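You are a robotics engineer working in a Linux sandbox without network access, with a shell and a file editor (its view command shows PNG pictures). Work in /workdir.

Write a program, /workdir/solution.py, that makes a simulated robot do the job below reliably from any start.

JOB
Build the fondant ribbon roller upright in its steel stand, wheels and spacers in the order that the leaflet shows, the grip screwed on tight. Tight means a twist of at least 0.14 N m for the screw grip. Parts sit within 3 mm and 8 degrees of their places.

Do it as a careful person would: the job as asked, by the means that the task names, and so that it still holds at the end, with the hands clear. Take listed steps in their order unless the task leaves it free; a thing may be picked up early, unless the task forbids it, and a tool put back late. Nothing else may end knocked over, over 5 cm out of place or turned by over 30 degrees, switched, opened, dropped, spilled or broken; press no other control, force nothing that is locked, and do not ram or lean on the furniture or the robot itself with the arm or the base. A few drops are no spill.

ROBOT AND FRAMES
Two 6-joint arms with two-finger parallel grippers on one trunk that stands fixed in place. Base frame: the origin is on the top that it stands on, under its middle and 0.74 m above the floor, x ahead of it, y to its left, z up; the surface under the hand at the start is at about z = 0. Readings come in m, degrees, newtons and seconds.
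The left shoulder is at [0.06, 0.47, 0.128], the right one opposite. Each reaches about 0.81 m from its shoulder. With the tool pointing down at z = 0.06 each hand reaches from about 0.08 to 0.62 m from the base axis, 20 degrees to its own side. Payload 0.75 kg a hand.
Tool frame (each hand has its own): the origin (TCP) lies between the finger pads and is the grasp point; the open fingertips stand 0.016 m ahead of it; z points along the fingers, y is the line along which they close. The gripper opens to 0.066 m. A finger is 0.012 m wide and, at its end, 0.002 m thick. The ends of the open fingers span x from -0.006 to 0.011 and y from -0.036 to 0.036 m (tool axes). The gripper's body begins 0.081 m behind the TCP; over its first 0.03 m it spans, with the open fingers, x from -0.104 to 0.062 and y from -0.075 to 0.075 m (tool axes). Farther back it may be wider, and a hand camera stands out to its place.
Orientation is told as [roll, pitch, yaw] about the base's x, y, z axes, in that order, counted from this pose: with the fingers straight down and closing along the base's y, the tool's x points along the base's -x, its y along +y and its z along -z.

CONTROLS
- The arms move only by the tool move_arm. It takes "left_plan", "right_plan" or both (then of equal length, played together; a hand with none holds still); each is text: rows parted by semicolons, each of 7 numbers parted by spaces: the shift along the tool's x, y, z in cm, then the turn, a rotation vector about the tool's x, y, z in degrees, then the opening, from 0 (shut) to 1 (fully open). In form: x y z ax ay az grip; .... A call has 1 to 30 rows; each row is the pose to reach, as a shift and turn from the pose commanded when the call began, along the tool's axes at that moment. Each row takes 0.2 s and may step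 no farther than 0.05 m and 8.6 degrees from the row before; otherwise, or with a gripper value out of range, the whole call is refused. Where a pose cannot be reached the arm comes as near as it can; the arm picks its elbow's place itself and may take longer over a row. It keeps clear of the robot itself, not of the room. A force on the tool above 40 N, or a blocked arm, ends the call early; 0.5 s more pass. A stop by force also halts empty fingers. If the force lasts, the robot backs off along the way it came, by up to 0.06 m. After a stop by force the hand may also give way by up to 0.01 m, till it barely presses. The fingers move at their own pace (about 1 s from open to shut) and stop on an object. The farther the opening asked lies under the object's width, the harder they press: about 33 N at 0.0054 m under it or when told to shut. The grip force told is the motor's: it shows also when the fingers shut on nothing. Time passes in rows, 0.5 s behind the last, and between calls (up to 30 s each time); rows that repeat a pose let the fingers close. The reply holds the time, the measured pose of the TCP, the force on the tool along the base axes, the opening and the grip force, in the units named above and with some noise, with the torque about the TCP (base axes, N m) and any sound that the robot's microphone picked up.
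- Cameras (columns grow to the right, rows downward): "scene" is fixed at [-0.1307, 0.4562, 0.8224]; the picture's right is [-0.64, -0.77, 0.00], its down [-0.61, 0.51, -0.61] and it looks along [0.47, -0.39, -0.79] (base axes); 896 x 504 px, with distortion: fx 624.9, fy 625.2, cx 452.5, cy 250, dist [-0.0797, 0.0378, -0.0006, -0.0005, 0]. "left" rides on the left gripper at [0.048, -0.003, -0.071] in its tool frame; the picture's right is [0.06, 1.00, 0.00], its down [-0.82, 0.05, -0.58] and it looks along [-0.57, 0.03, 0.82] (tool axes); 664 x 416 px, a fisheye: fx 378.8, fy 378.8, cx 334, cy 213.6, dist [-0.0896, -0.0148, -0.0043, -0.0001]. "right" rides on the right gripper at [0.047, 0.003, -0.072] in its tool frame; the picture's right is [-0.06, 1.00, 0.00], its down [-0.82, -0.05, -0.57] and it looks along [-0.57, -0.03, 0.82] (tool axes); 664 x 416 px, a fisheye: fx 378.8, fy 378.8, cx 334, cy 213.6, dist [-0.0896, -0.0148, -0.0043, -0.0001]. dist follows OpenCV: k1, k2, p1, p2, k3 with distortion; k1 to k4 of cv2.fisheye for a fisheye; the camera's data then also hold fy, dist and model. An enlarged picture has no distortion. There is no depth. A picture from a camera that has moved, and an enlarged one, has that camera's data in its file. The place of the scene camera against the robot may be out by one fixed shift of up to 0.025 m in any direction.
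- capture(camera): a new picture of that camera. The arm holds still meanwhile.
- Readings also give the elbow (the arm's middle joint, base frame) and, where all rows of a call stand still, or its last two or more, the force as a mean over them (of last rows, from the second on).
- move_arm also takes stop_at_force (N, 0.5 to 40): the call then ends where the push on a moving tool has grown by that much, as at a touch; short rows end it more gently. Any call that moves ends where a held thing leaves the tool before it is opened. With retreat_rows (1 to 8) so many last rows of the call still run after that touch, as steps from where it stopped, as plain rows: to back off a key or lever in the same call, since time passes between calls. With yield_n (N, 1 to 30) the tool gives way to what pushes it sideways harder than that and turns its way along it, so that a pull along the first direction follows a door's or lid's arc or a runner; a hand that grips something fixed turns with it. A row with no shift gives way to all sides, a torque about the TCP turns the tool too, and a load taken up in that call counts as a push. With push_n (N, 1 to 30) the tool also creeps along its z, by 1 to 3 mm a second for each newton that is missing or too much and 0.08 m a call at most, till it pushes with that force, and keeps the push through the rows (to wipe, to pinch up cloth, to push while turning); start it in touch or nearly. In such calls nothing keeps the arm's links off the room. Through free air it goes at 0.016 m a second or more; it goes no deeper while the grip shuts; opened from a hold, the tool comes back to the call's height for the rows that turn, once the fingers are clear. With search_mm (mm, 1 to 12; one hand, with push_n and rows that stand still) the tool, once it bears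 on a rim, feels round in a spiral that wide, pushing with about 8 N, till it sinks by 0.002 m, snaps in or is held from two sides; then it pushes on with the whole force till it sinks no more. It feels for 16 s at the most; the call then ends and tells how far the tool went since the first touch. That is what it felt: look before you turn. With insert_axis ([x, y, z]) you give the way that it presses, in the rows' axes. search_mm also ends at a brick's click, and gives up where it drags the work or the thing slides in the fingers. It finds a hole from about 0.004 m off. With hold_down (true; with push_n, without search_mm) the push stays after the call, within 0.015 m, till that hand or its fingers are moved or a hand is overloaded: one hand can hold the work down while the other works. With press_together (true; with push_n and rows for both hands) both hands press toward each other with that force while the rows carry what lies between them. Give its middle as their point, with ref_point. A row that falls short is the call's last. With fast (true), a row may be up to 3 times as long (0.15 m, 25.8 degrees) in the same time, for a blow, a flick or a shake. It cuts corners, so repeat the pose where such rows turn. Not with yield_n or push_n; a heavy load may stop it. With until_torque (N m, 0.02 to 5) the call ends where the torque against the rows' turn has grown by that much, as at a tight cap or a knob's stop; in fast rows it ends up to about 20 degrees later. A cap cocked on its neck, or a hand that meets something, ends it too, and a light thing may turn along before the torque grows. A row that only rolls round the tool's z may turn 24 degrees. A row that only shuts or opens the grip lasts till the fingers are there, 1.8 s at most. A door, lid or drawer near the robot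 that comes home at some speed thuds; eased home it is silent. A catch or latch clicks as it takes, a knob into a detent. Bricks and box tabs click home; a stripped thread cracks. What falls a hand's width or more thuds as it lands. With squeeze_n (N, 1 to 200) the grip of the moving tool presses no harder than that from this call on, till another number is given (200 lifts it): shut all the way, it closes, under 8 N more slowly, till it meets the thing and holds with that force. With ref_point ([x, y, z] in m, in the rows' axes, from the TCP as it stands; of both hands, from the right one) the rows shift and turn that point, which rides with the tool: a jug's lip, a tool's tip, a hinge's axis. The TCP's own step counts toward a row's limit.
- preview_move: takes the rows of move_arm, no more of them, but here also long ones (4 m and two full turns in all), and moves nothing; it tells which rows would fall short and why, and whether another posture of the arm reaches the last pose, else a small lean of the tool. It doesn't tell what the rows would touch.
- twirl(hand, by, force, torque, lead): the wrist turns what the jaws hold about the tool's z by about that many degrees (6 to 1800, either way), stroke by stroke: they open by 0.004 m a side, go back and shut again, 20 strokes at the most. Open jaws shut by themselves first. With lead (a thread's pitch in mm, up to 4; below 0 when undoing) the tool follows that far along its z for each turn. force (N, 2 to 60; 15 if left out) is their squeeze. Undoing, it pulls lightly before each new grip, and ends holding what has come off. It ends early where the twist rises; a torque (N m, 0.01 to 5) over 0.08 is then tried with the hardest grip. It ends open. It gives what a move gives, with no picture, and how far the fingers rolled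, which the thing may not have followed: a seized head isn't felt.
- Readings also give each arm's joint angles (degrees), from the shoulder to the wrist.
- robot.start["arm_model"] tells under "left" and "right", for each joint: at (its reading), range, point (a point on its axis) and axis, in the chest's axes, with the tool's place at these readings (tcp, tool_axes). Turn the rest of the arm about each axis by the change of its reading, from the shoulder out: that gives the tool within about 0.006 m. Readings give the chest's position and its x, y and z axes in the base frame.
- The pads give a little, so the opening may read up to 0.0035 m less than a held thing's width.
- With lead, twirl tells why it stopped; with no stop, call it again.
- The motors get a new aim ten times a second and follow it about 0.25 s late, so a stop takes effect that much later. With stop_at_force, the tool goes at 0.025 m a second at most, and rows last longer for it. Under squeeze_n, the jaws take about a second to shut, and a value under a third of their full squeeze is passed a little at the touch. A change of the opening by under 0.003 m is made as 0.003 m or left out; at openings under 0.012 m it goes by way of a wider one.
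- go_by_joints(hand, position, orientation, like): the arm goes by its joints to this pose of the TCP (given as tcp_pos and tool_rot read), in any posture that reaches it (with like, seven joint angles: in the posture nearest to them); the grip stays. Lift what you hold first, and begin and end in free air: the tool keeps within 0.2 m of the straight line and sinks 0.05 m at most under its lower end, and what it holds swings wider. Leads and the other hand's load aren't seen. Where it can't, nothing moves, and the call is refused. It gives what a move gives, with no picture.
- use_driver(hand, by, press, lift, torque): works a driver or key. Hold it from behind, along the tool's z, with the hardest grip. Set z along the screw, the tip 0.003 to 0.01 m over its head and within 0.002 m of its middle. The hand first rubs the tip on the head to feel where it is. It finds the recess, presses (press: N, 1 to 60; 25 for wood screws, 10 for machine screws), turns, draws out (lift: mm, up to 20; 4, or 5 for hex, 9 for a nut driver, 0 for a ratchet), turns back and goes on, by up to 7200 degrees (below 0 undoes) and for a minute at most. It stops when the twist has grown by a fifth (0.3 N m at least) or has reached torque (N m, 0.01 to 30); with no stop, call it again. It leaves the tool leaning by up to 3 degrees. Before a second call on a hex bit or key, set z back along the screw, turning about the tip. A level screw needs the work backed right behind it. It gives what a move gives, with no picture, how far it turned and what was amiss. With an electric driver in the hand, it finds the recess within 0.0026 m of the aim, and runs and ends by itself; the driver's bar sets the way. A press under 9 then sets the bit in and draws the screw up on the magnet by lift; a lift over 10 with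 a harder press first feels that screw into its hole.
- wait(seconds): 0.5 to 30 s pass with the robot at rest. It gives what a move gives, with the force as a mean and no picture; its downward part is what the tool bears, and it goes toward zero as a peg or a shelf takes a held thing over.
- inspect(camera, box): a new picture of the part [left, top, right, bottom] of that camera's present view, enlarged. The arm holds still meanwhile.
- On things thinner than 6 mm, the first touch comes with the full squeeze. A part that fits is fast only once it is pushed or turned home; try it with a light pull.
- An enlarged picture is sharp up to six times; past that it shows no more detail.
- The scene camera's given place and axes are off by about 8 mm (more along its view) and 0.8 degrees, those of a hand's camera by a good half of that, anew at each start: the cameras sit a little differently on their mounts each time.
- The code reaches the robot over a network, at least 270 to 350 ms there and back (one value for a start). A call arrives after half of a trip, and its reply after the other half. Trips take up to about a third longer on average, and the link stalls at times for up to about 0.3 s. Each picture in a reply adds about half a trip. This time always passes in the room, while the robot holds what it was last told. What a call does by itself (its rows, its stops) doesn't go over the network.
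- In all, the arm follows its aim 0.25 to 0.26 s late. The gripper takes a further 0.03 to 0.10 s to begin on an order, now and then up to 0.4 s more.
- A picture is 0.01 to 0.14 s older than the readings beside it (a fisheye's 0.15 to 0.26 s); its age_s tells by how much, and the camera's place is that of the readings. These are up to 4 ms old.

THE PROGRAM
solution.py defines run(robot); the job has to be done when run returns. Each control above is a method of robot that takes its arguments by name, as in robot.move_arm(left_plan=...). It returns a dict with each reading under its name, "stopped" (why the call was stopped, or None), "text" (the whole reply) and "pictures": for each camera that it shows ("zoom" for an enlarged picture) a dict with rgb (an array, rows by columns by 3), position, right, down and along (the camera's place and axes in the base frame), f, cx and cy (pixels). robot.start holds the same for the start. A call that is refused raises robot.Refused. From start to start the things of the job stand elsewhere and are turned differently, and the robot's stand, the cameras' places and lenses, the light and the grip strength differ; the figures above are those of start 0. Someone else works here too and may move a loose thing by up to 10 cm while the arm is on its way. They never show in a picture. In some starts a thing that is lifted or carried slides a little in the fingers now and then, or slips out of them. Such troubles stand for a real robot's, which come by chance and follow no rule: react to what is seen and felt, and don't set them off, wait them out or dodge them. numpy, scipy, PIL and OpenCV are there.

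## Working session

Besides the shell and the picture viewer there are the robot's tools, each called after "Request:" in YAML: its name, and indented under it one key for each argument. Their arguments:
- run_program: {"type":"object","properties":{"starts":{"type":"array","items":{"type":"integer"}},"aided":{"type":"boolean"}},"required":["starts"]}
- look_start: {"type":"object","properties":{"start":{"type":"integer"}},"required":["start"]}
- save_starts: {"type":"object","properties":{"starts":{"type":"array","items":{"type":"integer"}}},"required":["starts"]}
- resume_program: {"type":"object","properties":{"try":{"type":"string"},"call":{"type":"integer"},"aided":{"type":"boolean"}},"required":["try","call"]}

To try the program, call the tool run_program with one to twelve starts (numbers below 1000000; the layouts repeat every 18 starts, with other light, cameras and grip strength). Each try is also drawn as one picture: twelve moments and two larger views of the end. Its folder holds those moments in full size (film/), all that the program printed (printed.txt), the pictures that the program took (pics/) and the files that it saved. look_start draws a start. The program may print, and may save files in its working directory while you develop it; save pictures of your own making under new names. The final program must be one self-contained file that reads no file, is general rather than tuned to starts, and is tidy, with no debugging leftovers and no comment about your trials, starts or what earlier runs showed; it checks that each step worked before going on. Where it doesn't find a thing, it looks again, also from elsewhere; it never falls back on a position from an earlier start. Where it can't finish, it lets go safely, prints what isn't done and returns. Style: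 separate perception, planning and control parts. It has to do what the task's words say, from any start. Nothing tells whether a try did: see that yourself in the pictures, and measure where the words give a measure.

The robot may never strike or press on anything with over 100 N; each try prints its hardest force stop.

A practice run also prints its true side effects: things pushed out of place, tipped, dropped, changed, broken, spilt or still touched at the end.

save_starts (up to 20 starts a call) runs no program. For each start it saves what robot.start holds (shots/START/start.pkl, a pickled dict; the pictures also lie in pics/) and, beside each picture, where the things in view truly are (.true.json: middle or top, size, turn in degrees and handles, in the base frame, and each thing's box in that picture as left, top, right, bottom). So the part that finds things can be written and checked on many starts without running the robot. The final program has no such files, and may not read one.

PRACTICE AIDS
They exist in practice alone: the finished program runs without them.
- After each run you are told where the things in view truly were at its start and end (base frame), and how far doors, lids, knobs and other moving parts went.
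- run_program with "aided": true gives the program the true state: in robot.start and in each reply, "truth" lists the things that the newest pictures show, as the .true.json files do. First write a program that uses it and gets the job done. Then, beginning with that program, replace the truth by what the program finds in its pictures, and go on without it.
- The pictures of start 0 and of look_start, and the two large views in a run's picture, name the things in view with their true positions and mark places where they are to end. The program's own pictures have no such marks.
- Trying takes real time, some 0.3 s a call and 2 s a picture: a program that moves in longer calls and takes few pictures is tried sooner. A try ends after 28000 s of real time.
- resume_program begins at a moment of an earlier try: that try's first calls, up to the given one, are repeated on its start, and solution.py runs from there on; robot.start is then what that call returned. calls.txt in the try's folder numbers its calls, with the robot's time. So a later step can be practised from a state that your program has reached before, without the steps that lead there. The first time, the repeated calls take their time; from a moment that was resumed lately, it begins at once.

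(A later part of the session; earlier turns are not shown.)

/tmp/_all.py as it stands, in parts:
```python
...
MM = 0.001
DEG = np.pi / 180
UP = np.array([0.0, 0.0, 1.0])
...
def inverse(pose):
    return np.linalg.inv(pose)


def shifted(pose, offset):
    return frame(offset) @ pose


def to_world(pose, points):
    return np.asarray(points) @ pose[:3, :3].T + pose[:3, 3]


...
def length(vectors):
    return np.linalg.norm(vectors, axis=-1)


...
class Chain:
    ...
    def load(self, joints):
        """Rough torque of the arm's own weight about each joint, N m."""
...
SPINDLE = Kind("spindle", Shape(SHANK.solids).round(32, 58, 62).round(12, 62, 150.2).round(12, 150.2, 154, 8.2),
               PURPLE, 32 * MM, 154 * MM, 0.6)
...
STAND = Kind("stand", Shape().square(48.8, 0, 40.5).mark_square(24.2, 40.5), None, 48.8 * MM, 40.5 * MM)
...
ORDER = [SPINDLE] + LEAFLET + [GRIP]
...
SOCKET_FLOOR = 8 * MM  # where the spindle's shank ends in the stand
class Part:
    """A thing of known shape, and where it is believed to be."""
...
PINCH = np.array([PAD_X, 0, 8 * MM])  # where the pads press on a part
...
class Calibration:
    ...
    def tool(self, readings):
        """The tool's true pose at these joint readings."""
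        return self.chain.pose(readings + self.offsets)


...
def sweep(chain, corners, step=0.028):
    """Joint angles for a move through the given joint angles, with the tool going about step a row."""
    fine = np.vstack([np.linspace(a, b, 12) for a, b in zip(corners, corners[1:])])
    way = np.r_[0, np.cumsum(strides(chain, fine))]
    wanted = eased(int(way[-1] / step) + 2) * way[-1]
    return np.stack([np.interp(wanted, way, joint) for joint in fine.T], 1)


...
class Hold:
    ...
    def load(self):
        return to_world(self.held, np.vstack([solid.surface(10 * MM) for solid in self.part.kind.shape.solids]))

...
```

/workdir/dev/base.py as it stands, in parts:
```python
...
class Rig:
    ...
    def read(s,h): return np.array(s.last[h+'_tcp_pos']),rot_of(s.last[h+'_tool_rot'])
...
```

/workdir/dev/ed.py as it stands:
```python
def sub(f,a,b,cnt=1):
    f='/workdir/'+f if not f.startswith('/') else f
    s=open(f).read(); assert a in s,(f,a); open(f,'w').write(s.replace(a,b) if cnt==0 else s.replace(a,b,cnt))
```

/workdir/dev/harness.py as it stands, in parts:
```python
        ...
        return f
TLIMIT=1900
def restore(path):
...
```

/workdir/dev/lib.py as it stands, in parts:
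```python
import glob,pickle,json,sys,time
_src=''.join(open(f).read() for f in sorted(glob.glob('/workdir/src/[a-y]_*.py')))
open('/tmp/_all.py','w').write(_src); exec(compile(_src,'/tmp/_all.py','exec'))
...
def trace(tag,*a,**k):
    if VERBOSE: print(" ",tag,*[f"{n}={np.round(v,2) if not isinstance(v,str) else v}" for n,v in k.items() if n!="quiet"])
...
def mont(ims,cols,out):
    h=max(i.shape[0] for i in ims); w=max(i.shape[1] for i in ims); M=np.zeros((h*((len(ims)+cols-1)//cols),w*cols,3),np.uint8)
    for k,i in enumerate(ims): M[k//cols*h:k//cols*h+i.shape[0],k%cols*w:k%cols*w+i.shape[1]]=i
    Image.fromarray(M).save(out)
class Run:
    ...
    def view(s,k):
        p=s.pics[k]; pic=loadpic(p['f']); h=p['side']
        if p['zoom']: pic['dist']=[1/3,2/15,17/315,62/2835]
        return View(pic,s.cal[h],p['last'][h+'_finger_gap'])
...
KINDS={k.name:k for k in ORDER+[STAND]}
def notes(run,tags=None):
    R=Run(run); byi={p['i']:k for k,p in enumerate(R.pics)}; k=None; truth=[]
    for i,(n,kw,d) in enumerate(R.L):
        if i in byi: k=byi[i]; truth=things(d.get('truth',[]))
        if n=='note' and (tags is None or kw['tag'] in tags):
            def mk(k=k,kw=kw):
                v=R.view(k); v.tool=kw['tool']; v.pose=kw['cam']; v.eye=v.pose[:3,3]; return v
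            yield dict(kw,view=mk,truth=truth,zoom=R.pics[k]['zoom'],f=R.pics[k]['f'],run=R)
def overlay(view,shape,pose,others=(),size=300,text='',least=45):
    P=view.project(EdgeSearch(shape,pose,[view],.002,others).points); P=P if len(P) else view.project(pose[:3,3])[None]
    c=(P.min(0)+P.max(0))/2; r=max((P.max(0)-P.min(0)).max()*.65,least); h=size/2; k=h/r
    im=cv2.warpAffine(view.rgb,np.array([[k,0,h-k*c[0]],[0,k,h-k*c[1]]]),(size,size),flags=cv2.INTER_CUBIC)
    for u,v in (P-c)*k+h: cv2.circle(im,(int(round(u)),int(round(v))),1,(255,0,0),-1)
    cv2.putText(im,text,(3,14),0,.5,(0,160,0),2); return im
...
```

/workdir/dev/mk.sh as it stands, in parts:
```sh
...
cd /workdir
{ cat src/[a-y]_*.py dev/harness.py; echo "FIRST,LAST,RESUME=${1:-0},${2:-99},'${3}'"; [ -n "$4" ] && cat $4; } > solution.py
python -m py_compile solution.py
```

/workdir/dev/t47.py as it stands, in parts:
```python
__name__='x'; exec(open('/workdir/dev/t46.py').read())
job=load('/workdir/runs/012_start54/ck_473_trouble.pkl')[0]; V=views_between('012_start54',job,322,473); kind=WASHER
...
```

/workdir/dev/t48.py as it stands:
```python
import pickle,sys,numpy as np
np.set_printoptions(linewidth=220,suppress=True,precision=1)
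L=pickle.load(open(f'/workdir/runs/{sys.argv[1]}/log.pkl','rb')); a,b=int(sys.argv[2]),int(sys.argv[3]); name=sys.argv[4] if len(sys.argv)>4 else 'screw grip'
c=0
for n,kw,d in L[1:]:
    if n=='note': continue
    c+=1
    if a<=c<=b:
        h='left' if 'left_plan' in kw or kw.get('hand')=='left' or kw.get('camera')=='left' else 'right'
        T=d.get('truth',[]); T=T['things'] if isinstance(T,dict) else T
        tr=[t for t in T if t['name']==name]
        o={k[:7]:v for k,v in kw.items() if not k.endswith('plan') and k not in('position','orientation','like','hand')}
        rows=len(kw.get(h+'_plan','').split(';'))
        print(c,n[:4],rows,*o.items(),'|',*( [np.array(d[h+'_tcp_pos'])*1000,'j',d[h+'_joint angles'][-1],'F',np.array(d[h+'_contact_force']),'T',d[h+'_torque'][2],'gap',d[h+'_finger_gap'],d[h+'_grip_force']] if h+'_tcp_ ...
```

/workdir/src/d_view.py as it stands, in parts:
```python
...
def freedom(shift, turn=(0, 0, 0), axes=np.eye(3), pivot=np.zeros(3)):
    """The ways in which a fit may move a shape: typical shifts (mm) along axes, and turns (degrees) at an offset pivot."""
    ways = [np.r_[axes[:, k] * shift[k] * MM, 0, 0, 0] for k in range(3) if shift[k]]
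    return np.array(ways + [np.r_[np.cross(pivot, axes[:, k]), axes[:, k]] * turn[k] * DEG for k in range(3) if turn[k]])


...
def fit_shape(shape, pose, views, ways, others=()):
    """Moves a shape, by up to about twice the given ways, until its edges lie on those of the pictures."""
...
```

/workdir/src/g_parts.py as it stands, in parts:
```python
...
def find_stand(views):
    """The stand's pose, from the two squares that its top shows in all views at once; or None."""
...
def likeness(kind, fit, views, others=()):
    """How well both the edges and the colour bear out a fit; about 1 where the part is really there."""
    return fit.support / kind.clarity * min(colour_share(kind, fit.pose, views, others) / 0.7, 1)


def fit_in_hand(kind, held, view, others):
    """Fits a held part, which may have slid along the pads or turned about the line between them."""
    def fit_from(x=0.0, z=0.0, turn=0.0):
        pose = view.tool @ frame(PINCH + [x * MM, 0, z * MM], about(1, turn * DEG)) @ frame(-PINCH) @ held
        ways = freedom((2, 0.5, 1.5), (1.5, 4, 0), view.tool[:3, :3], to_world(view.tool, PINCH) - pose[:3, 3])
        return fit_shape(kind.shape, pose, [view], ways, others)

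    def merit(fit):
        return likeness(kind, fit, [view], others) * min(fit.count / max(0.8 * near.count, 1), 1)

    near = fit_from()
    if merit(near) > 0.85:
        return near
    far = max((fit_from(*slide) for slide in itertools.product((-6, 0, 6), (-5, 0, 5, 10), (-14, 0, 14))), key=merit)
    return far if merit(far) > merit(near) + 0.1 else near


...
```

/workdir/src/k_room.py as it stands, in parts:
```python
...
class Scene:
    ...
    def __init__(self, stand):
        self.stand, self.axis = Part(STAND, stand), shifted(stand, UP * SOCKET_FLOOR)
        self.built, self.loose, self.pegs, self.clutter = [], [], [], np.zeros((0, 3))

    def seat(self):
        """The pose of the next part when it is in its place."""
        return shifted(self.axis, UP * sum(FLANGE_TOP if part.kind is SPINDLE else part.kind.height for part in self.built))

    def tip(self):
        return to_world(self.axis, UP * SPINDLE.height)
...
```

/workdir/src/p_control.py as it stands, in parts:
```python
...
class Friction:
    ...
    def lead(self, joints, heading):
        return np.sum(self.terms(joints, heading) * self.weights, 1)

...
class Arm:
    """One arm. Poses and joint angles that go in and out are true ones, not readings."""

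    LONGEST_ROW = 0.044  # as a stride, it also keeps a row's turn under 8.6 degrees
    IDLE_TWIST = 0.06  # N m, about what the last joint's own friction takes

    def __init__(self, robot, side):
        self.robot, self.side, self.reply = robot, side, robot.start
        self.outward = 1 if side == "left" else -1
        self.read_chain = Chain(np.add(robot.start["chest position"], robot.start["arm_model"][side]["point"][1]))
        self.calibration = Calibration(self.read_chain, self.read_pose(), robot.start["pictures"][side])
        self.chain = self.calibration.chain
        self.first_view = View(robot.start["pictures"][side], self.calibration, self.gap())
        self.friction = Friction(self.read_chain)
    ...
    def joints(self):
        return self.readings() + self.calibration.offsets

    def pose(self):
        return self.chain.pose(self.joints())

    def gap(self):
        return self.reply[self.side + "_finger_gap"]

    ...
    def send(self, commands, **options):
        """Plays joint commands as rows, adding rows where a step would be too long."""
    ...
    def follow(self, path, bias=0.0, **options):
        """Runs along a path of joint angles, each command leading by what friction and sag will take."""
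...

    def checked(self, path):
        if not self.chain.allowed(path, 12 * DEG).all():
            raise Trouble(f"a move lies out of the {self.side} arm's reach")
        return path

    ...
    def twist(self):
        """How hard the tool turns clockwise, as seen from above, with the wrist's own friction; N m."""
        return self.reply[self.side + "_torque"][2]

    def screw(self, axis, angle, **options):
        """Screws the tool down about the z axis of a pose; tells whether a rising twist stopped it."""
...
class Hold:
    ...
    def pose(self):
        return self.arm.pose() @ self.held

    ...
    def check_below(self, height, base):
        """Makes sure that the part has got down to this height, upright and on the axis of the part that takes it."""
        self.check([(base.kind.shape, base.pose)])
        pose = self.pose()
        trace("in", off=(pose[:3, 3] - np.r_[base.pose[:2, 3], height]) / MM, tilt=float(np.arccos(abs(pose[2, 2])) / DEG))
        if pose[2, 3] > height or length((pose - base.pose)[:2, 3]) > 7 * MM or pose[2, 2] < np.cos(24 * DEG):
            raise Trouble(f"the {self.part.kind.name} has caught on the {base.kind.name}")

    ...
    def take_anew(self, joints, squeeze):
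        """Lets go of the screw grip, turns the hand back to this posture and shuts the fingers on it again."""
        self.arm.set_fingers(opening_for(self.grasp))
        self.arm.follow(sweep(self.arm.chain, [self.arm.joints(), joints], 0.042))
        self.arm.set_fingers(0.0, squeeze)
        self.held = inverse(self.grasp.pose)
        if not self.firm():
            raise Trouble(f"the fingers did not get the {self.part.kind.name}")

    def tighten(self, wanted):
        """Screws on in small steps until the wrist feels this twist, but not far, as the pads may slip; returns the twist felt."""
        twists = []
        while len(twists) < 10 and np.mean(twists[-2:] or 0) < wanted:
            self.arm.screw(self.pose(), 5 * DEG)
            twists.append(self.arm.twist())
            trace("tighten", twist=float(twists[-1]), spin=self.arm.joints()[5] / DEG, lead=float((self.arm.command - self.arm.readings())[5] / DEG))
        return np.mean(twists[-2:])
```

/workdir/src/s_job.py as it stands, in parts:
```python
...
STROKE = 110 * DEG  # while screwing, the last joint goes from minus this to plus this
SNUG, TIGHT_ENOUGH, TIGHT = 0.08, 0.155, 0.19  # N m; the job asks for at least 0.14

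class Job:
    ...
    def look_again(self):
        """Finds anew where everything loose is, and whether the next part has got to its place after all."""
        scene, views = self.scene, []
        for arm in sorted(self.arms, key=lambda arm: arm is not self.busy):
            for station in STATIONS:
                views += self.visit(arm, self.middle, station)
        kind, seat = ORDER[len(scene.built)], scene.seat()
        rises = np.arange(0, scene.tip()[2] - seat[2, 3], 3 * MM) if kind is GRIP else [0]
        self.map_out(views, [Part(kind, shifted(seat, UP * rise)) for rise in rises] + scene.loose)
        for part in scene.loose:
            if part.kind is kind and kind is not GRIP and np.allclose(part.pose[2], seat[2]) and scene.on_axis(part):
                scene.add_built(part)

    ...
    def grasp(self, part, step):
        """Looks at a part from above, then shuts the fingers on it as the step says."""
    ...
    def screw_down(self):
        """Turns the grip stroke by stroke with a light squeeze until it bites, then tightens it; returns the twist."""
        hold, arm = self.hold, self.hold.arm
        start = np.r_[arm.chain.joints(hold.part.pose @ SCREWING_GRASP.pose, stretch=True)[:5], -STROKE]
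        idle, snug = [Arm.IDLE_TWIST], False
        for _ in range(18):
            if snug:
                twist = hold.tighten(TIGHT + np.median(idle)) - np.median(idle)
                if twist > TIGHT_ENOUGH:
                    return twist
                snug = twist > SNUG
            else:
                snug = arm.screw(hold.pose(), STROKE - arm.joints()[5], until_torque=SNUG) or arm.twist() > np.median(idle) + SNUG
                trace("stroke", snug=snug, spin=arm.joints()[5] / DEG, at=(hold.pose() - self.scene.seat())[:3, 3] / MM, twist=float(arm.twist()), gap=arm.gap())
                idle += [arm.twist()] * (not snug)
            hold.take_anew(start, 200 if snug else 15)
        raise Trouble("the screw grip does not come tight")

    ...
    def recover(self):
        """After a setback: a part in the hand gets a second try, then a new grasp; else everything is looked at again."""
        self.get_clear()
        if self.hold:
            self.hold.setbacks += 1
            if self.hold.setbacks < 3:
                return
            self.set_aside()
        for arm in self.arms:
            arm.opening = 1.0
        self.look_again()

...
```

```bash
cd /workdir; sed -n '530,540p' runs/013_start62/calls.txt; python dev/t48.py 012_start58 331 420 | grep -v "0.04[34]" | tail -14; cat > solution.py <<'EOF'
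import numpy as np
def run(robot):
    h='left'
    def say(r,tag):
        T=r['truth']; T=T['things'] if isinstance(T,dict) else T
        print(tag,r[h+'_joint angles'][-1],r[h+'_tool_rot'][2],r[h+'_torque'][2],r[h+'_finger_gap'],r[h+'_grip_force'],[(t['yaw'],t['tilt']) for t in T if t['name'] in('screw grip','roller spindle')],[l for l in r['text'].split('\n') if 'sound' in l or 'heard' in l])
    say(robot.start,'s')
    for k in range(16):
        say(robot.move_arm(left_plan=';'.join(['0 0 0 0 0 3 0']*(2 if k%2 else 6))),k)
        if k in (4,9):
            for w in (.5,.5,.5,2,2): say(robot.wait(seconds=w),' wait')
    say(robot.move_arm(left_plan='0 0 0 0 0 0 .7'),'open')
EOF
```

```text
530 1355.6 s move_arm
531 1359.8 s move_arm
532 1360.9 s go_by_joints
533 1362.4 s move_arm
534 1365.8 s move_arm
535 1367.5 s move_arm
536 1368.8 s move_arm
537 1370.0 s move_arm
538 1371.3 s move_arm
539 1372.9 s move_arm
540 1375.0 s move_arm
368 move 16 ('until_t', 0.08) | [346.3 117.8 185.4] j -3.2 F [ 2.  -0.6  0.1] T 0.07 gap 0.0265 16.0 (0.177, -51.0) [] 
369 move 15 ('until_t', 0.08) | [346.  117.2 185.4] j -114.4 F [ 6.5 -8.6  1. ] T 0.03 gap 0.0265 16.7 (0.177, -161.0) [] 
373 move 2 ('squeeze', 15) | [347.5 115.1 183.8] j 115.6 F [-1.1  0.5  3.1] T 0.05 gap 0.0265 12.3 (0.175, -160.0) [] 
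374 move 30 ('until_t', 0.08) | [348.6 114.8 182.3] j -114.4 F [-2.4  1.6  3.6] T 0.02 gap 0.0265 17.0 (0.174, -30.0) [] 
378 move 2 ('squeeze', 15) | [345.8 117.1 184.7] j 115.4 F [ 3.7 -4.9 -0.2] T -0.02 gap 0.0265 12.8 (0.174, -29.0) [] 
379 move 16 ('until_t', 0.08) | [345.9 117.9 185.1] j -3.6 F [ 6.6 -7.8  1.4] T 0.06 gap 0.0261 16.3 (0.174, -148.0) [] 
380 move 15 ('until_t', 0.08) | [345.8 118.  185.5] j -114.6 F [ 6.3 -8.   0.6] T 0.09 gap 0.0261 15.9 (0.175, 101.0) [] 
384 move 2 ('squeeze', 15) | [347.8 115.3 184.3] j 115.4 F [-3.9  2.8  1.4] T 0.05 gap 0.0261 12.2 (0.173, 101.0) [] 
385 move 30 ('until_t', 0.08) | [348.9 115.4 183.8] j 18.3 F [ 3.  -3.5  5.1] T -0.06 gap 0.0261 12.8 (0.172, 5.0) [] stopped in row 14 (l
386 go_b 1 | [348.9 115.5 183.9] j 18.5 F [-4.6  5.3 -5. ] T -0.02 gap 0.0261 13.2 (0.172, 5.0) [] 
389 move 2 ('squeeze', 200) | [346.7 115.5 184.7] j 115.2 F [ 6.6 -8.  -0.1] T -0.02 gap 0.0257 33.8 (0.172, 5.0) [] 
390 move 20 ('until_t', 0.22) | [346.5 115.3 184.8] j 104.9 F [ 5.2 -5.6  5.4] T 0.09 gap 0.0257 32.7 (0.172, -5.0) [] stopped in row 9 (le
391 go_b 1 | [346.5 115.4 184.7] j 104.9 F [-3.6  4.8 -1.3] T 0.03 gap 0.0257 32.6 (0.172, -5.0) [] 
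394 capt 1 ('camera', 'left') | (0.172, -5.0) ['left'] 
```

Request:
resume_program:
  try: "013_start62"
  call: 535
  aided: true

```text
start 62: the program ran to its end; ended at 1415 s after 27 calls; force stops 0; side effects: none; picture: runs/014_start62/film.png
truly, at the start (base frame, m): roller spindle middle [-0.037, 0.19, 0.018], turned -30.0 degrees; washer middle [0.259, -0.08, 0.022], turned -79.0 degrees; edge wheel middle [0.237, 0.127, 0.023], turned -91.0 degrees; narrow spacer middle [0.142, -0.167, 0.023], turned -79.0 degrees; stitch wheel middle [0.148, 0.212, 0.023], turned -91.0 degrees; medium spacer middle [0.194, -0.093, 0.025], turned -79.0 degrees; stitch wheel middle [0.328, 0.211, 0.023], turned -91.0 degrees; narrow spacer middle [0.206, -0.154, 0.023], turned -79.0 degrees; edge wheel middle [0.147, 0.128, 0.023], turned -91.0 degrees; wide spacer middle [0.271, -0.141, 0.03], turned -79.0 degrees; wavy wheel middle [0.238, 0.211, 0.023], turned -91.0 degrees; washer middle [0.129, -0.106, 0.022], turned -79.0 degrees; screw grip middle [0.385, -0.186, 0.015], turned -113.0 degrees; centre rod middle [0.246, -0.259, 0.099], turned 90.0 degrees; wheel peg board middle [0.237, 0.169, 0.018], turned -91.0 degrees; long dowel straw middle [0.246, -0.305, 0.067], turned 90.0 degrees
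truly, at the end (base frame, m): roller spindle middle [0.298, 0.02, 0.085], turned -93.0 degrees; edge wheel middle [0.298, 0.02, 0.077], turned -157.0 degrees; stitch wheel middle [0.298, 0.02, 0.103], turned -76.0 degrees; medium spacer middle [0.298, 0.02, 0.096], turned -112.0 degrees; stitch wheel middle [0.298, 0.02, 0.088], turned -108.0 degrees; narrow spacer middle [0.298, 0.02, 0.082], turned -26.0 degrees; edge wheel middle [0.298, 0.02, 0.114], turned -155.0 degrees; wide spacer middle [0.298, 0.02, 0.127], turned -113.0 degrees; wavy wheel middle [0.298, 0.02, 0.139], turned -154.0 degrees; washer middle [0.298, 0.02, 0.144], turned -53.0 degrees; screw grip middle [0.298, 0.02, 0.172], turned 8.0 degrees; spacer peg board middle [0.235, -0.117, 0.015], turned -79.0 degrees; wheel peg board middle [0.239, 0.17, 0.018], turned -91.0 degrees; long dowel straw middle [0.246, -0.397, 0.067], turned 90.0 degrees; long dowel straw middle [0.2, -0.397, 0.067], turned 90.0 degrees; pinstriped tier middle [0.308, -0.59, 0.054], turned -90.0 degrees
s 106.7 45.3 0.02 0.0263 20.8 [(-90.0, 1), (26.0, 1)] []
0 104.3 42.8 0.07 0.0263 21.2 [(-92.0, 1), (24.0, 1)] []
1 101.8 40.4 0.21 0.0263 20.9 [(-93.0, 1), (21.0, 1)] []
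2 98.8 37.3 0.2 0.0263 21.3 [(-93.0, 1), (18.0, 1)] []
3 95.9 34.4 0.23 0.0263 20.8 [(-93.0, 1), (16.0, 1)] []
4 93.0 31.6 0.28 0.0263 21.1 [(-93.0, 1), (13.0, 1)] []
 wait 93.0 31.6 0.23 0.0263 21.1 [(-93.0, 1), (13.0, 1)] []
 wait 93.0 31.6 0.25 0.0263 21.2 [(-93.0, 1), (13.0, 1)] []
 wait 93.0 31.6 0.26 0.0263 20.9 [(-93.0, 1), (13.0, 1)] []
 wait 93.0 31.6 0.24 0.0263 21.1 [(-93.0, 1), (13.0, 1)] []
 wait 92.9 31.5 0.25 0.0263 21.2 [(-93.0, 1), (13.0, 1)] []
5 90.1 28.7 0.31 0.0263 21.3 [(-93.0, 1), (10.0, 1)] []
6 87.0 25.6 0.29 0.0263 21.0 [(-93.0, 1), (8.0, 1)] []
7 84.2 22.7 0.32 0.0261 20.6 [(-93.0, 1), (7.0, 1)] []
8 80.9 19.4 0.29 0.0263 21.2 [(-93.0, 1), (8.0, 1)] []
9 77.8 16.3 0.33 0.0259 20.8 [(-93.0, 1), (7.0, 1)] []
 wait 77.7 16.3 0.3 0.0259 21.2 [(-93.0, 1), (7.0, 1)] []
 wait 77.7 16.2 0.29 0.0259 21.1 [(-93.0, 1), (7.0, 1)] []
 wait 77.7 16.2 0.28 0.0259 20.5 [(-93.0, 1), (7.0, 1)] []
 wait 77.7 16.2 0.31 0.0259 21.1 [(-93.0, 1), (7.0, 1)] []
 wait 77.7 16.2 0.29 0.0259 21.1 [(-93.0, 1), (7.0, 1)] []
10 75.2 13.7 0.38 0.0259 20.7 [(-94.0, 1), (7.0, 1)] []
11 72.4 10.9 0.39 0.0259 20.9 [(-94.0, 1), (7.0, 1)] []
12 69.5 8.1 0.42 0.0259 21.0 [(-94.0, 1), (7.0, 1)] []
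13 66.2 4.8 0.38 0.0261 21.2 [(-94.0, 1), (7.0, 1)] []
14 63.3 1.8 0.35 0.0261 21.1 [(-94.0, 1), (7.0, 1)] []
15 60.0 -1.4 0.32 0.0261 21.0 [(-94.0, 1), (7.0, 1)] []
open 59.0 -2.4 0.04 0.0461 0.0 [(-93.0, 0), (8.0, 0)] []
```

```bash
cd /workdir; cat > /tmp/e3.py <<'EOF'
import sys; sys.path.insert(0,'/workdir/dev')
from ed import sub
L='src/l_grasps.py'; J='src/s_job.py'; P='src/p_control.py'; G='src/g_parts.py'; K='src/k_room.py'
sub(P,'    IDLE_TWIST = 0.06  # N m, about what the last joint\'s own friction takes\n','    IDLE_TWIST = 0.05  # N m, what the last joint\'s own friction takes\n')
sub(P,'''        """How hard the tool turns clockwise, as seen from above, with the wrist's own friction; N m."""
        return self.reply[self.side + "_torque"][2]
''','''        """How hard the tool turns clockwise, as seen from above; N m."""
        self.reply = self.robot.wait(seconds=0.5)
        return self.reply[self.side + "_torque"][2] - self.IDLE_TWIST
''')
sub(P,'''    def checked(self, path):''','''    def drift(self, joints):
        """Goes to a posture with no lead for friction: during a long turn of the last joint, the others creep there."""
        self.heading, readings = np.zeros(6), joints - self.calibration.offsets
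        self.send([readings + self.friction.lead(readings, self.heading)] * 2)

    def checked(self, path):''')
sub(P,'self.arm.follow(sweep(self.arm.chain, [self.arm.joints(), joints], 0.042))','self.arm.drift(joints)')
s=open('/workdir/'+P).read(); a=s.index('    def tighten')
s=s[:a]+'''    def tighten(self, wanted):
        """Screws on in small steps until the wrist feels this twist, but not far, as the pads may slip; returns the twist felt."""
        for _ in range(12):
            self.arm.screw(self.pose(), 4 * DEG)
            twist = self.arm.twist()
            trace("tighten", twist=float(twist), spin=self.arm.joints()[5] / DEG)
            if twist >= wanted:
                break
        return twist


'''
open('/workdir/'+P,'w').write(s)
s=open('/workdir/'+J).read(); a=s.index('        idle, snug = '); b=s.index('            hold.take_anew')
s=s[:a]+'''        snug = False
        for _ in range(18):
            if snug:
                twist = hold.tighten(TIGHT)
                if twist >= TIGHT_ENOUGH:
                    return twist
                snug = twist > SNUG
            else:
                snug = arm.screw(hold.pose(), STROKE - arm.joints()[5], until_torque=SNUG) or arm.twist() > SNUG
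                trace("stroke", snug=snug, spin=arm.joints()[5] / DEG, at=(hold.pose() - self.scene.seat())[:3, 3] / MM, twist=arm.reply[arm.side + "_torque"][2], gap=arm.gap())
'''+s[b:]
open('/workdir/'+J,'w').write(s)
sub(J,'0.08, 0.155, 0.19','0.08, 0.16, 0.21')
sub(G,'''    if merit(near) > 0.85:
        return near
    far = max((fit_from(*slide) for slide in itertools.product((-6, 0, 6), (-5, 0, 5, 10), (-14, 0, 14))), key=merit)
''','''    if merit(near) > 0.85 and near.pose[:3, 2] @ (view.tool @ held)[:3, 2] > np.cos(8 * DEG):
        return near
    slips = [*itertools.product((-6, 0, 6), (-5, 0, 5, 10), (-14, 0, 14)), *((0, 0, turn) for turn in range(-70, 71, 14))]
    far = max((fit_from(*slip) for slip in slips), key=merit)
''')
EOF
python /tmp/e3.py; grep -n "#2[6-9]\|#3[0-3]" runs/012_start57/trace.txt; cat > dev/t49.py <<'EOF'
exec(open('/workdir/dev/lib.py').read())
ims=[]
for run in sorted(glob.glob('/workdir/runs/012_*')):
    run=run.split('/')[-1]
    for n in notes(run,['hand']):
        kind=KINDS[n['kind']]; turn=np.arccos(np.clip(n['pose'][:3,2]@n['before'][:3,2],-1,1))/DEG
        if turn<7: continue
        v=n['view'](); tr=sorted([t for t in n['truth'] if t['name']==kind.name],key=lambda t:length(np.array(t['centre'])-n['pose'][:3,3]))[:1]
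        held=inverse(v.tool)@n['before']
        others=[]
        st=[t for t in n['truth'] if t['name']=='roller spindle']
        f=fit_in_hand(kind,held,v,others)
        print(run,n['n'],kind.name,'old tilt %.0f lk %.2f'%(np.arccos(n['pose'][2,2])/DEG,n['lk']),'new tilt %.0f lk %.2f'%(np.arccos(f.pose[2,2])/DEG,likeness(kind,f,[v])),'true',[t['tilt'] for t in tr])
EOF
export OMP_NUM_THREADS=1 OPENBLAS_NUM_THREADS=1; python dev/t49.py
```

```text
51: hand #26 c145 narrow lk 0.89 sup 0.67/54 moved [-0.1  0.4 -0. ] [-0.5  0.1 -0.1] 
52: tip #27 c145  lk 0.13 sup 0.13/46 moved [-0.2  3.2  0. ] [0. 0. 0.] 
53: hand #28 c147 narrow lk 0.86 sup 0.64/54 moved [-0.1  0.2  0.3] [0.4 0.2 0. ] 
56: hand #29 c151 narrow lk 0.79 sup 0.59/60 moved [-1.1  1.6  4.1] [-22.  -12.6  -0.6] 
59: hand #30 c154 narrow lk 0.91 sup 0.68/60 moved [ 0.1 -0.4 -0.3] [-2.6 -1.7 -0. ] 
62: hand #31 c157 narrow lk 0.93 sup 0.70/59 moved [ 0.1 -0.1 -0.1] [-0.9 -0.6  0. ] 
64: built #32 c160 narrow lk 0.00 sup 0.13/40 moved [ 0.3  1.4 -0.4] [ 0.  0. -0.] 
75: take #33 c215 narrow lk 0.98 sup 0.74/75 moved [ 0.2 -0.4  0. ] [0. 0. 0.] arm=left tilt=10.0 rest=False
012_start56 88 screw grip old tilt 12 lk 0.51 new tilt 12 lk 0.51 true [165]
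012_start57 17 washer old tilt 18 lk 0.69 new tilt 1 lk 0.53 true [1]
012_start57 29 narrow spacer old tilt 27 lk 0.79 new tilt 31 lk 0.90 true [53]
012_start57 59 narrow spacer old tilt 14 lk 0.25 new tilt 42 lk 0.37 true [176]
012_start57 60 narrow spacer old tilt 15 lk 0.25 new tilt 42 lk 0.37 true [176]
012_start57 65 narrow spacer old tilt 18 lk 1.00 new tilt 1 lk 0.51 true [179]
012_start58 13 washer old tilt 14 lk 0.92 new tilt 0 lk 0.60 true [1]
012_start60 51 narrow spacer old tilt 16 lk 0.92 new tilt 1 lk 0.61 true [0]
012_start67 15 washer old tilt 17 lk 0.83 new tilt 1 lk 0.55 true [0]
```

```bash
cd /workdir; cat > dev/t49.py <<'EOF'
exec(open('/workdir/dev/lib.py').read())
ims=[]
for run,k in (('012_start57',17),('012_start57',29),('012_start57',65),('012_start58',13),('012_start60',51),('012_start67',15)):
    for n in notes(run,['hand']):
        if n['n']!=k: continue
        kind=KINDS[n['kind']]
        v=n['view'](); held=inverse(v.tool)@n['before']
        ck=sorted(glob.glob(f'/workdir/runs/{run}/ck_*_1.pkl'))[0]
        class U(pickle.Unpickler):
            def persistent_load(s,p): return None if p[0]=='robot' else globals()[p[1]]
        job=U(open(ck,'rb')).load()[0]; others=[(SPINDLE.shape,job.scene.axis)]
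        f=fit_in_hand(kind,held,v,others)
        pose=n['before']; near=fit_shape(kind.shape,pose,[v],freedom((2, 0.5, 1.5), (1.5, 4, 0), v.tool[:3, :3], to_world(v.tool, PINCH) - pose[:3, 3]),others)
        print(run,k,'z',n['before'][2,3],'near',near.support,near.count,likeness(kind,near,[v],others),'new',f.support,f.count,likeness(kind,f,[v],others),np.arccos(f.pose[2,2])/DEG)
        ims+=[overlay(v,kind.shape,near.pose,others,text=f'{k} near',least=60),overlay(v,kind.shape,f.pose,others,text='new',least=60)]
mont(ims,4,'/tmp/o.png')
EOF
export OMP_NUM_THREADS=1 OPENBLAS_NUM_THREADS=1; python dev/t49.py; cat src/d_view.py | sed -n '95,218p'
```

```text
012_start57 17 z 0.1029298446916974 near 0.43685347203851654 37 0.5824712960513554 new 0.5209775770949285 38 0.6946367694599047 17.730984054823885
012_start57 29 z 0.15313862631887334 near 0.32736810147960993 40 0.43649080197281326 new 0.6828128248786136 58 0.9104170998381514 30.84540622496644
012_start57 65 z 0.10917314172452819 near 0.6368667989847329 25 0.8491557319796438 new 0.7480779008010167 28 0.9974372010680223 17.793611219068374
012_start58 13 z 0.08534958638461176 near 0.6102541501924287 46 0.8136722002565716 new 0.69010654024037 48 0.9201420536538266 14.398991777967838
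012_start60 51 z 0.11893990764033029 near 0.6080462086538759 25 0.8107282782051679 new 0.7478048910314692 21 0.9970731880419589 43.38524474728902
012_start67 15 z 0.0847918248846441 near 0.5464565245412483 46 0.7286086993883311 new 0.6215680987883483 51 0.828757465051131 16.91298123172566

    def clear_mask(self):
        """1 for the pixels that show the room and not the fingers."""
        rows, columns = self.rgb.shape[:2]
        pixels = np.stack(np.meshgrid(np.arange(0, columns, 4) + 1.5, np.arange(0, rows, 4) + 1.5), -1)
        clear = self.sees(self.eye + 0.3 * self.rays(pixels), 4 * MM).astype(np.uint8)
        return cv2.resize(clear, (columns, rows), interpolation=cv2.INTER_NEAREST)


def tint(rgb, hue, darkest=0.25):
    """How much each pixel looks like a hue in degrees (None: white, or a grey down to darkest), 0 to 1."""
    hsv = cv2.cvtColor(cv2.GaussianBlur(rgb, (0, 0), 0.7).astype(np.float32) / 255, cv2.COLOR_RGB2HSV)
    if hue is None:
        return np.clip((0.30 - hsv[..., 1]) / 0.1, 0, 1) * np.clip((hsv[..., 2] - darkest) / 0.1, 0, 1)
    allowed = 20 if hue < 70 else 32
    off = np.abs((hsv[..., 0] - hue + 180) % 360 - 180)
    return (np.clip((allowed - off) / 8, 0, 1) * np.clip((hsv[..., 1] - 0.17) / 0.12, 0, 1)
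            * np.clip((hsv[..., 1] * hsv[..., 2] - 0.035) / 0.03, 0, 1))


Fit = namedtuple("Fit", "pose support count")  # support: how well the count edge points in view were met, 0 to 1


def freedom(shift, turn=(0, 0, 0), axes=np.eye(3), pivot=np.zeros(3)):
    """The ways in which a fit may move a shape: typical shifts (mm) along axes, and turns (degrees) at an offset pivot."""
    ways = [np.r_[axes[:, k] * shift[k] * MM, 0, 0, 0] for k in range(3) if shift[k]]
    return np.array(ways + [np.r_[np.cross(pivot, axes[:, k]), axes[:, k]] * turn[k] * DEG for k in range(3) if turn[k]])


class EdgeSearch:
    """The picture edges found beside each visible edge point of a shape, up to reach away."""

    STEPS = 61
    NOISE = 0.05  # steps in log brightness below this are grain
    CLEAR = 0.15  # and from this on they are plain edges

    def __init__(self, shape, pose, views, reach, others):
        found = [self.beside(shape, pose, view, reach, others) for view in views]
        self.points, self.normals, self.pixel, self.offsets, self.strength = (np.concatenate(part) for part in zip(*found))
        self.reach = reach

    def beside(self, shape, pose, view, reach, others):
        points, directions = shape.edges(to_local(pose, view.eye))
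        points, directions = to_world(pose, points), directions @ pose[:3, :3].T
        apparent = length(np.cross(directions, unit(points - view.eye)))  # foreshortened edges keep fewer points
        seen = view.shows(points, shape, pose, others) & (np.cumsum(apparent) % 1 < apparent)
        points, directions = points[seen], directions[seen]
        sight = unit(points - view.eye)
        normals = unit(np.cross(directions, sight))
        pixel = length(points - view.eye) / view.focal[0]
        steps = np.linspace(-reach, reach, self.STEPS)
        if not len(points):
            return points, normals, pixel, np.zeros((0, self.STEPS)), np.zeros((0, self.STEPS))
        across = (normals * np.maximum(pixel, 0.7 * (steps[1] - steps[0]))[:, None])[:, None]
        along = (np.cross(sight, normals) * pixel[:, None])[:, None]
        line = points[:, None] + steps[None, :, None] * normals[:, None]
        change = sum(view.sample(view.log_image, line + k * along + across, cv2.INTER_CUBIC)
                     - view.sample(view.log_image, line + k * along - across, cv2.INTER_CUBIC) for k in (-1.5, 0, 1.5))
        change = length(change) / (3 * np.sqrt(3))
        before, after = np.roll(change, 1, 1), np.roll(change, -1, 1)
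        peak = (change > before) & (change >= after) & (np.abs(steps) < reach)
        offsets = steps + (steps[1] - steps[0]) * peak * (before - after) / np.minimum(2 * (before + after - 2 * change), -1e-9)
        excess = np.maximum(change - self.NOISE / 2, 0)
        return points, normals, pixel, offsets, peak * excess**2 / (excess**2 + (self.CLEAR / 2)**2)

    def scores(self, trials, effect, blur):
        """How well each of many trial moves fits; effect turns a move into the edge points' shifts along their normals."""
        steps = np.linspace(-self.reach, self.reach, self.STEPS)
        near = np.stack([(self.strength * np.exp(-0.5 * ((step - steps) / blur)**2)).max(1) for step in steps], 1)
        indices = (np.rint((some @ effect.T + self.reach) / (steps[1] - steps[0])) for some in np.array_split(trials, 16))
        return np.concatenate([near[np.arange(len(near)), np.clip(index, 0, self.STEPS - 1).astype(int)].sum(1) for index in indices])

    def pull(self, move, blur):
        """Where the edges near the moved points lie, and how strong they are."""
        width = np.maximum(blur, 0.8 * self.pixel)[:, None]
        weight = self.strength * np.exp(-0.5 * ((self.offsets - move[:, None]) / width)**2)
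        total = weight.sum(1)
        return (weight * self.offsets).sum(1) / (total + 1e-12), weight.max(1), width[:, 0]


def fit_shape(shape, pose, views, ways, others=()):
    """Moves a shape, by up to about twice the given ways, until its edges lie on those of the pictures."""
    amount, start = np.zeros(len(ways)), pose
    size = max(length(line[0]).max() for line in shape.lines + shape.fillets)
    reach = 2.2 * max(length(ways[:, :3]).max(), length(ways[:, 3:]).max() * size / 2) + MM
    for wide in (True, False, False):
        search = EdgeSearch(shape, pose, views, reach, others)
        if len(search.points) < 12:
            return Fit(start, 0.0, len(search.points))
        effect = np.hstack([search.normals, np.cross(search.points - pose[:3, 3], search.normals)]) @ ways.T
        step, blur = np.zeros(len(ways)), max(reach / 12, 0.3 * MM)
        if wide:
            trials = np.random.default_rng(0).uniform(-2, 2, (800 * len(ways), len(ways)))
            step = trials[np.argmax(search.scores(trials, effect, blur) * (1 - 0.01 * np.sum(trials**2, 1)))]
        for narrowing in (1.5, 1.2, 1, 1, 0.8, 0.7, 0.7):
            target, strength, width = search.pull(effect @ step, blur * narrowing)
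            weight = strength / (strength + 0.2) / (2 * width)**2
            step = np.linalg.solve(effect.T * weight @ effect + np.eye(len(ways)), effect.T * weight @ target - amount)
        amount = amount + step
        twist = amount @ ways
        pose = frame(start[:3, 3] + twist[:3], rotation(twist[3:]) @ start[:3, :3])
        reach = max(2.5 * MM, 4 * search.pixel.max())
    return Fit(pose, float(strength.mean()), len(strength))


@functools.lru_cache
def skin(kind):
    """Points on the faces of a part that have its colour, and the faces' normals there."""
    solids = kind.shape.solids[:2 if kind is SPINDLE else None]
    points = np.vstack([solid.surface(3 * MM) for solid in solids])
    normals = np.vstack([solid.normals(solid.surface(3 * MM)) for solid in solids])
    return [each[length(points[:, :2]) > 8.5 * MM] for each in (points, normals)]


def colour_share(kind, pose, views, others=()):
    """The share of a part's visible faces that shows its colour."""
    points, normals = to_world(pose, skin(kind)[0]), skin(kind)[1] @ pose[:3, :3].T
    areas = np.array([np.maximum(np.sum(normals * unit(view.eye - points), 1), 0) * view.shows(points, kind.shape, pose, others)
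                      for view in views])
    colours = np.array([view.sample(view.tinted(kind.hue), points[None])[0] for view in views])
    return float(np.sum(areas * colours) / max(areas.sum(), 5))
```

View /tmp/o.png

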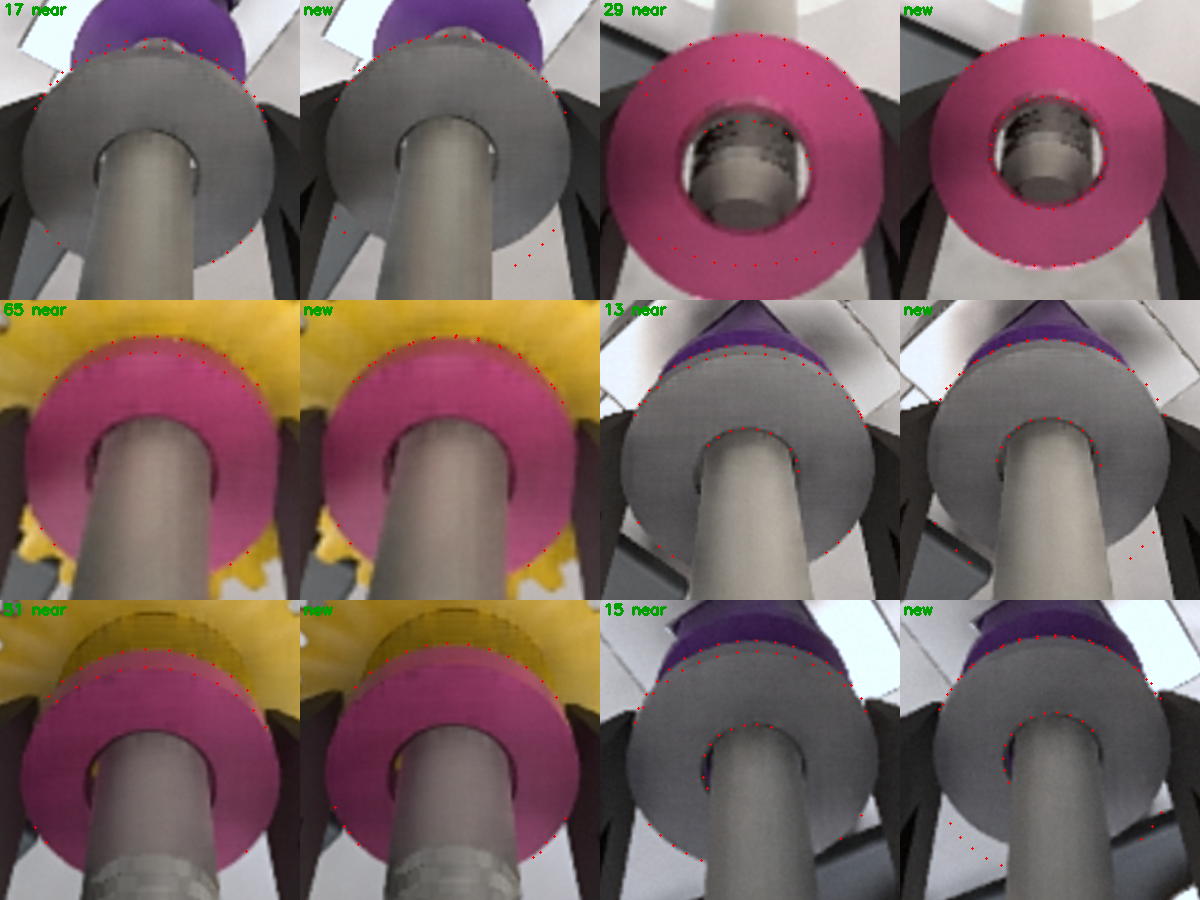

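```bash
cd /workdir; cat > /tmp/e4.py <<'EOF'
import sys; sys.path.insert(0,'/workdir/dev')
from ed import sub
L='src/l_grasps.py'; J='src/s_job.py'; P='src/p_control.py'; G='src/g_parts.py'; K='src/k_room.py'
sub(G,'if merit(near) > 0.85 and near.pose[:3, 2] @ (view.tool @ held)[:3, 2] > np.cos(8 * DEG):','if merit(near) > 0.8:')
sub(G,'return far if merit(far) > merit(near) + 0.1 else near','return far if merit(far) > 1.3 * merit(near) else near')
sub(P,'np.cos(24 * DEG)','np.cos(15 * DEG)')
sub(P,'''    def pose(self):
        return self.arm.pose() @ self.held
''','''    def askew(self):
        """Whether the part has turned in the fingers since it was taken."""
        return self.held[:3, 2] @ self.grasp.pose[2, :3] < np.cos(20 * DEG)

    def pose(self):
        return self.arm.pose() @ self.held
''')
sub(J,'if self.hold.setbacks < 3:','if self.hold.setbacks < 3 and not self.hold.askew():')
sub(J,'"""After a setback: a part in the hand gets a second try, then a new grasp; else everything is looked at again."""','"""After a setback: a part that sits well in the hand gets two more tries; else it is put down, and all is looked at again."""')
sub(J,'''        kind, seat = ORDER[len(scene.built)], scene.seat()
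        rises =''','''        if not scene.built:
            scene.place_stand(find_stand(views))
        kind, seat = ORDER[len(scene.built)], scene.seat()
        rises =''')
sub(K,'''        self.stand, self.axis = Part(STAND, stand), shifted(stand, UP * SOCKET_FLOOR)
        self.built, self.loose, self.pegs, self.clutter = [], [], [], np.zeros((0, 3))
''','''        self.built, self.loose, self.pegs, self.clutter = [], [], [], np.zeros((0, 3))
        self.place_stand(stand)

    def place_stand(self, pose):
        if pose is not None:
            self.stand, self.axis = Part(STAND, pose), shifted(pose, UP * SOCKET_FLOOR)
''')
sub('dev/harness.py','TLIMIT=1900','TLIMIT=2300')
EOF
python /tmp/e4.py; bash dev/mk.sh; python dev/undef.py solution.py | grep -v "unused local"; cat dev/t18.py; cat dev/t38.py; grep -h "hand #" runs/010_start42/trace.txt | awk '$0 ~ /moved \[ *-?[2-9]\./ || $0 ~ / -?[2-9]\.[0-9]*\] \[/' | head
```

```text
unused globals {'yaw', 'run', '_os'}
unused methods ['persistent_id', 'persistent_load']
exec(open('/workdir/dev/lib.py').read())
import os
def scene_of(run):
    R=surveyed(run); f=f'/tmp/scene2_{run}.pkl'; K={k.name:k for k in ORDER}
    if not os.path.exists(f):
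        st=find_stand(R.views); P=find_parts(ORDER,[Part(K[n],frame(p)) for n,p in R.rings],R.views,[Part(STAND,st)])
        pickle.dump((find_clutter(list(zip(R.views[::2],R.views[1::2]))),st,[(p.kind.name,p.pose) for p in P]),open(f,'wb'))
    c,st,P=pickle.load(open(f,'rb')); S=Scene(st); S.update([Part(K[n],p) for n,p in P],c)
    return R,S
def show(S,st,part,ch):
    z=part.pose[:3,2]; H=S.heights(); q=ch[st.arm].joints(st.tool); r=H.rooms(ch[st.arm],q[None],opening_for(st.grasp))
    return f"{'LR'[st.arm]}{np.arccos(min(1,-st.tool[2,2]))/DEG:.0f}°[{r[0][0]*1000:.0f},{r[1][0]*1000:.0f}]"+('' if st.rest is None else f"→({st.rest[0,3]:.2f},{st.rest[1,3]:.2f},{'up' if st.rest[2,2]>.9 else 'lie'})")
if __name__=='__main__':
  for run in RUNS[int(sys.argv[1])::2]:
    t=time.time(); R,S=scene_of(run); ch=[c.chain for c in R.cal.values()]; o=[]; n=len(S.loose)
    for k in ORDER:
        part=next((r for r in S.loose if r.kind is k),None)
        if part is None: continue
        out=[]
        try:
            for _ in range(4):
                st=plan_step(ch,S,part,goal_of(k,S)); out.append(show(S,st,part,ch))
                if st.rest is None: break
                part.pose=st.rest
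        except Trouble as e: out.append(str(e))
        o.append(' '.join(out)); S.add_built(part)
    print(run,n,S.stand.pose[:2,3],'|'.join(o),f'{time.time()-t:.0f}s',flush=True)
exec(open('/workdir/dev/lib.py').read())
K={k.name:k for k in RINGS}; LOG=[]
def trace(tag,**k): LOG.append((k['kind'],k['score'],k['at']))
for run in (RUNS+R10)[int(sys.argv[1])::2]:
    R=surveyed(run); t=time.time(); LOG.clear(); st=find_stand(R.views)
    P=find_parts(ORDER,[Part(K[n],frame(p)) for n,p in R.rings],R.views,[Part(STAND,st)]); o=[]
    for p in P:
        c=to_local(R.W,to_world(p.pose,UP*p.kind.height/2)); T=[t for t in R.T if p.kind.name in t['name']]
        e=min([length(np.array(t['centre'])-c) for t in T],default=np.nan)
        if not e<.002: o.append(f'{p.kind.name} off {e*1000:.1f}')
    sc=lambda name:np.round(sorted([s for n,s,a in LOG if n==name])[::-1][:4],2)
    print(run,len(P),f'{time.time()-t:.0f}s',o,sc('spindle'),sc('screw grip'),round(min(s for n,s,a in LOG if n in K),2),flush=True)
 hand #12 c147 washer lk 0.82 sup 0.62/53 moved [-0.6  0.3  4.1] [-15.5  -9.4  -0.1] 
 hand #78 c415 screw  lk 0.85 sup 0.51/146 moved [-0.6  1.1 -4.7] [3.1 1.2 0.3] 
```

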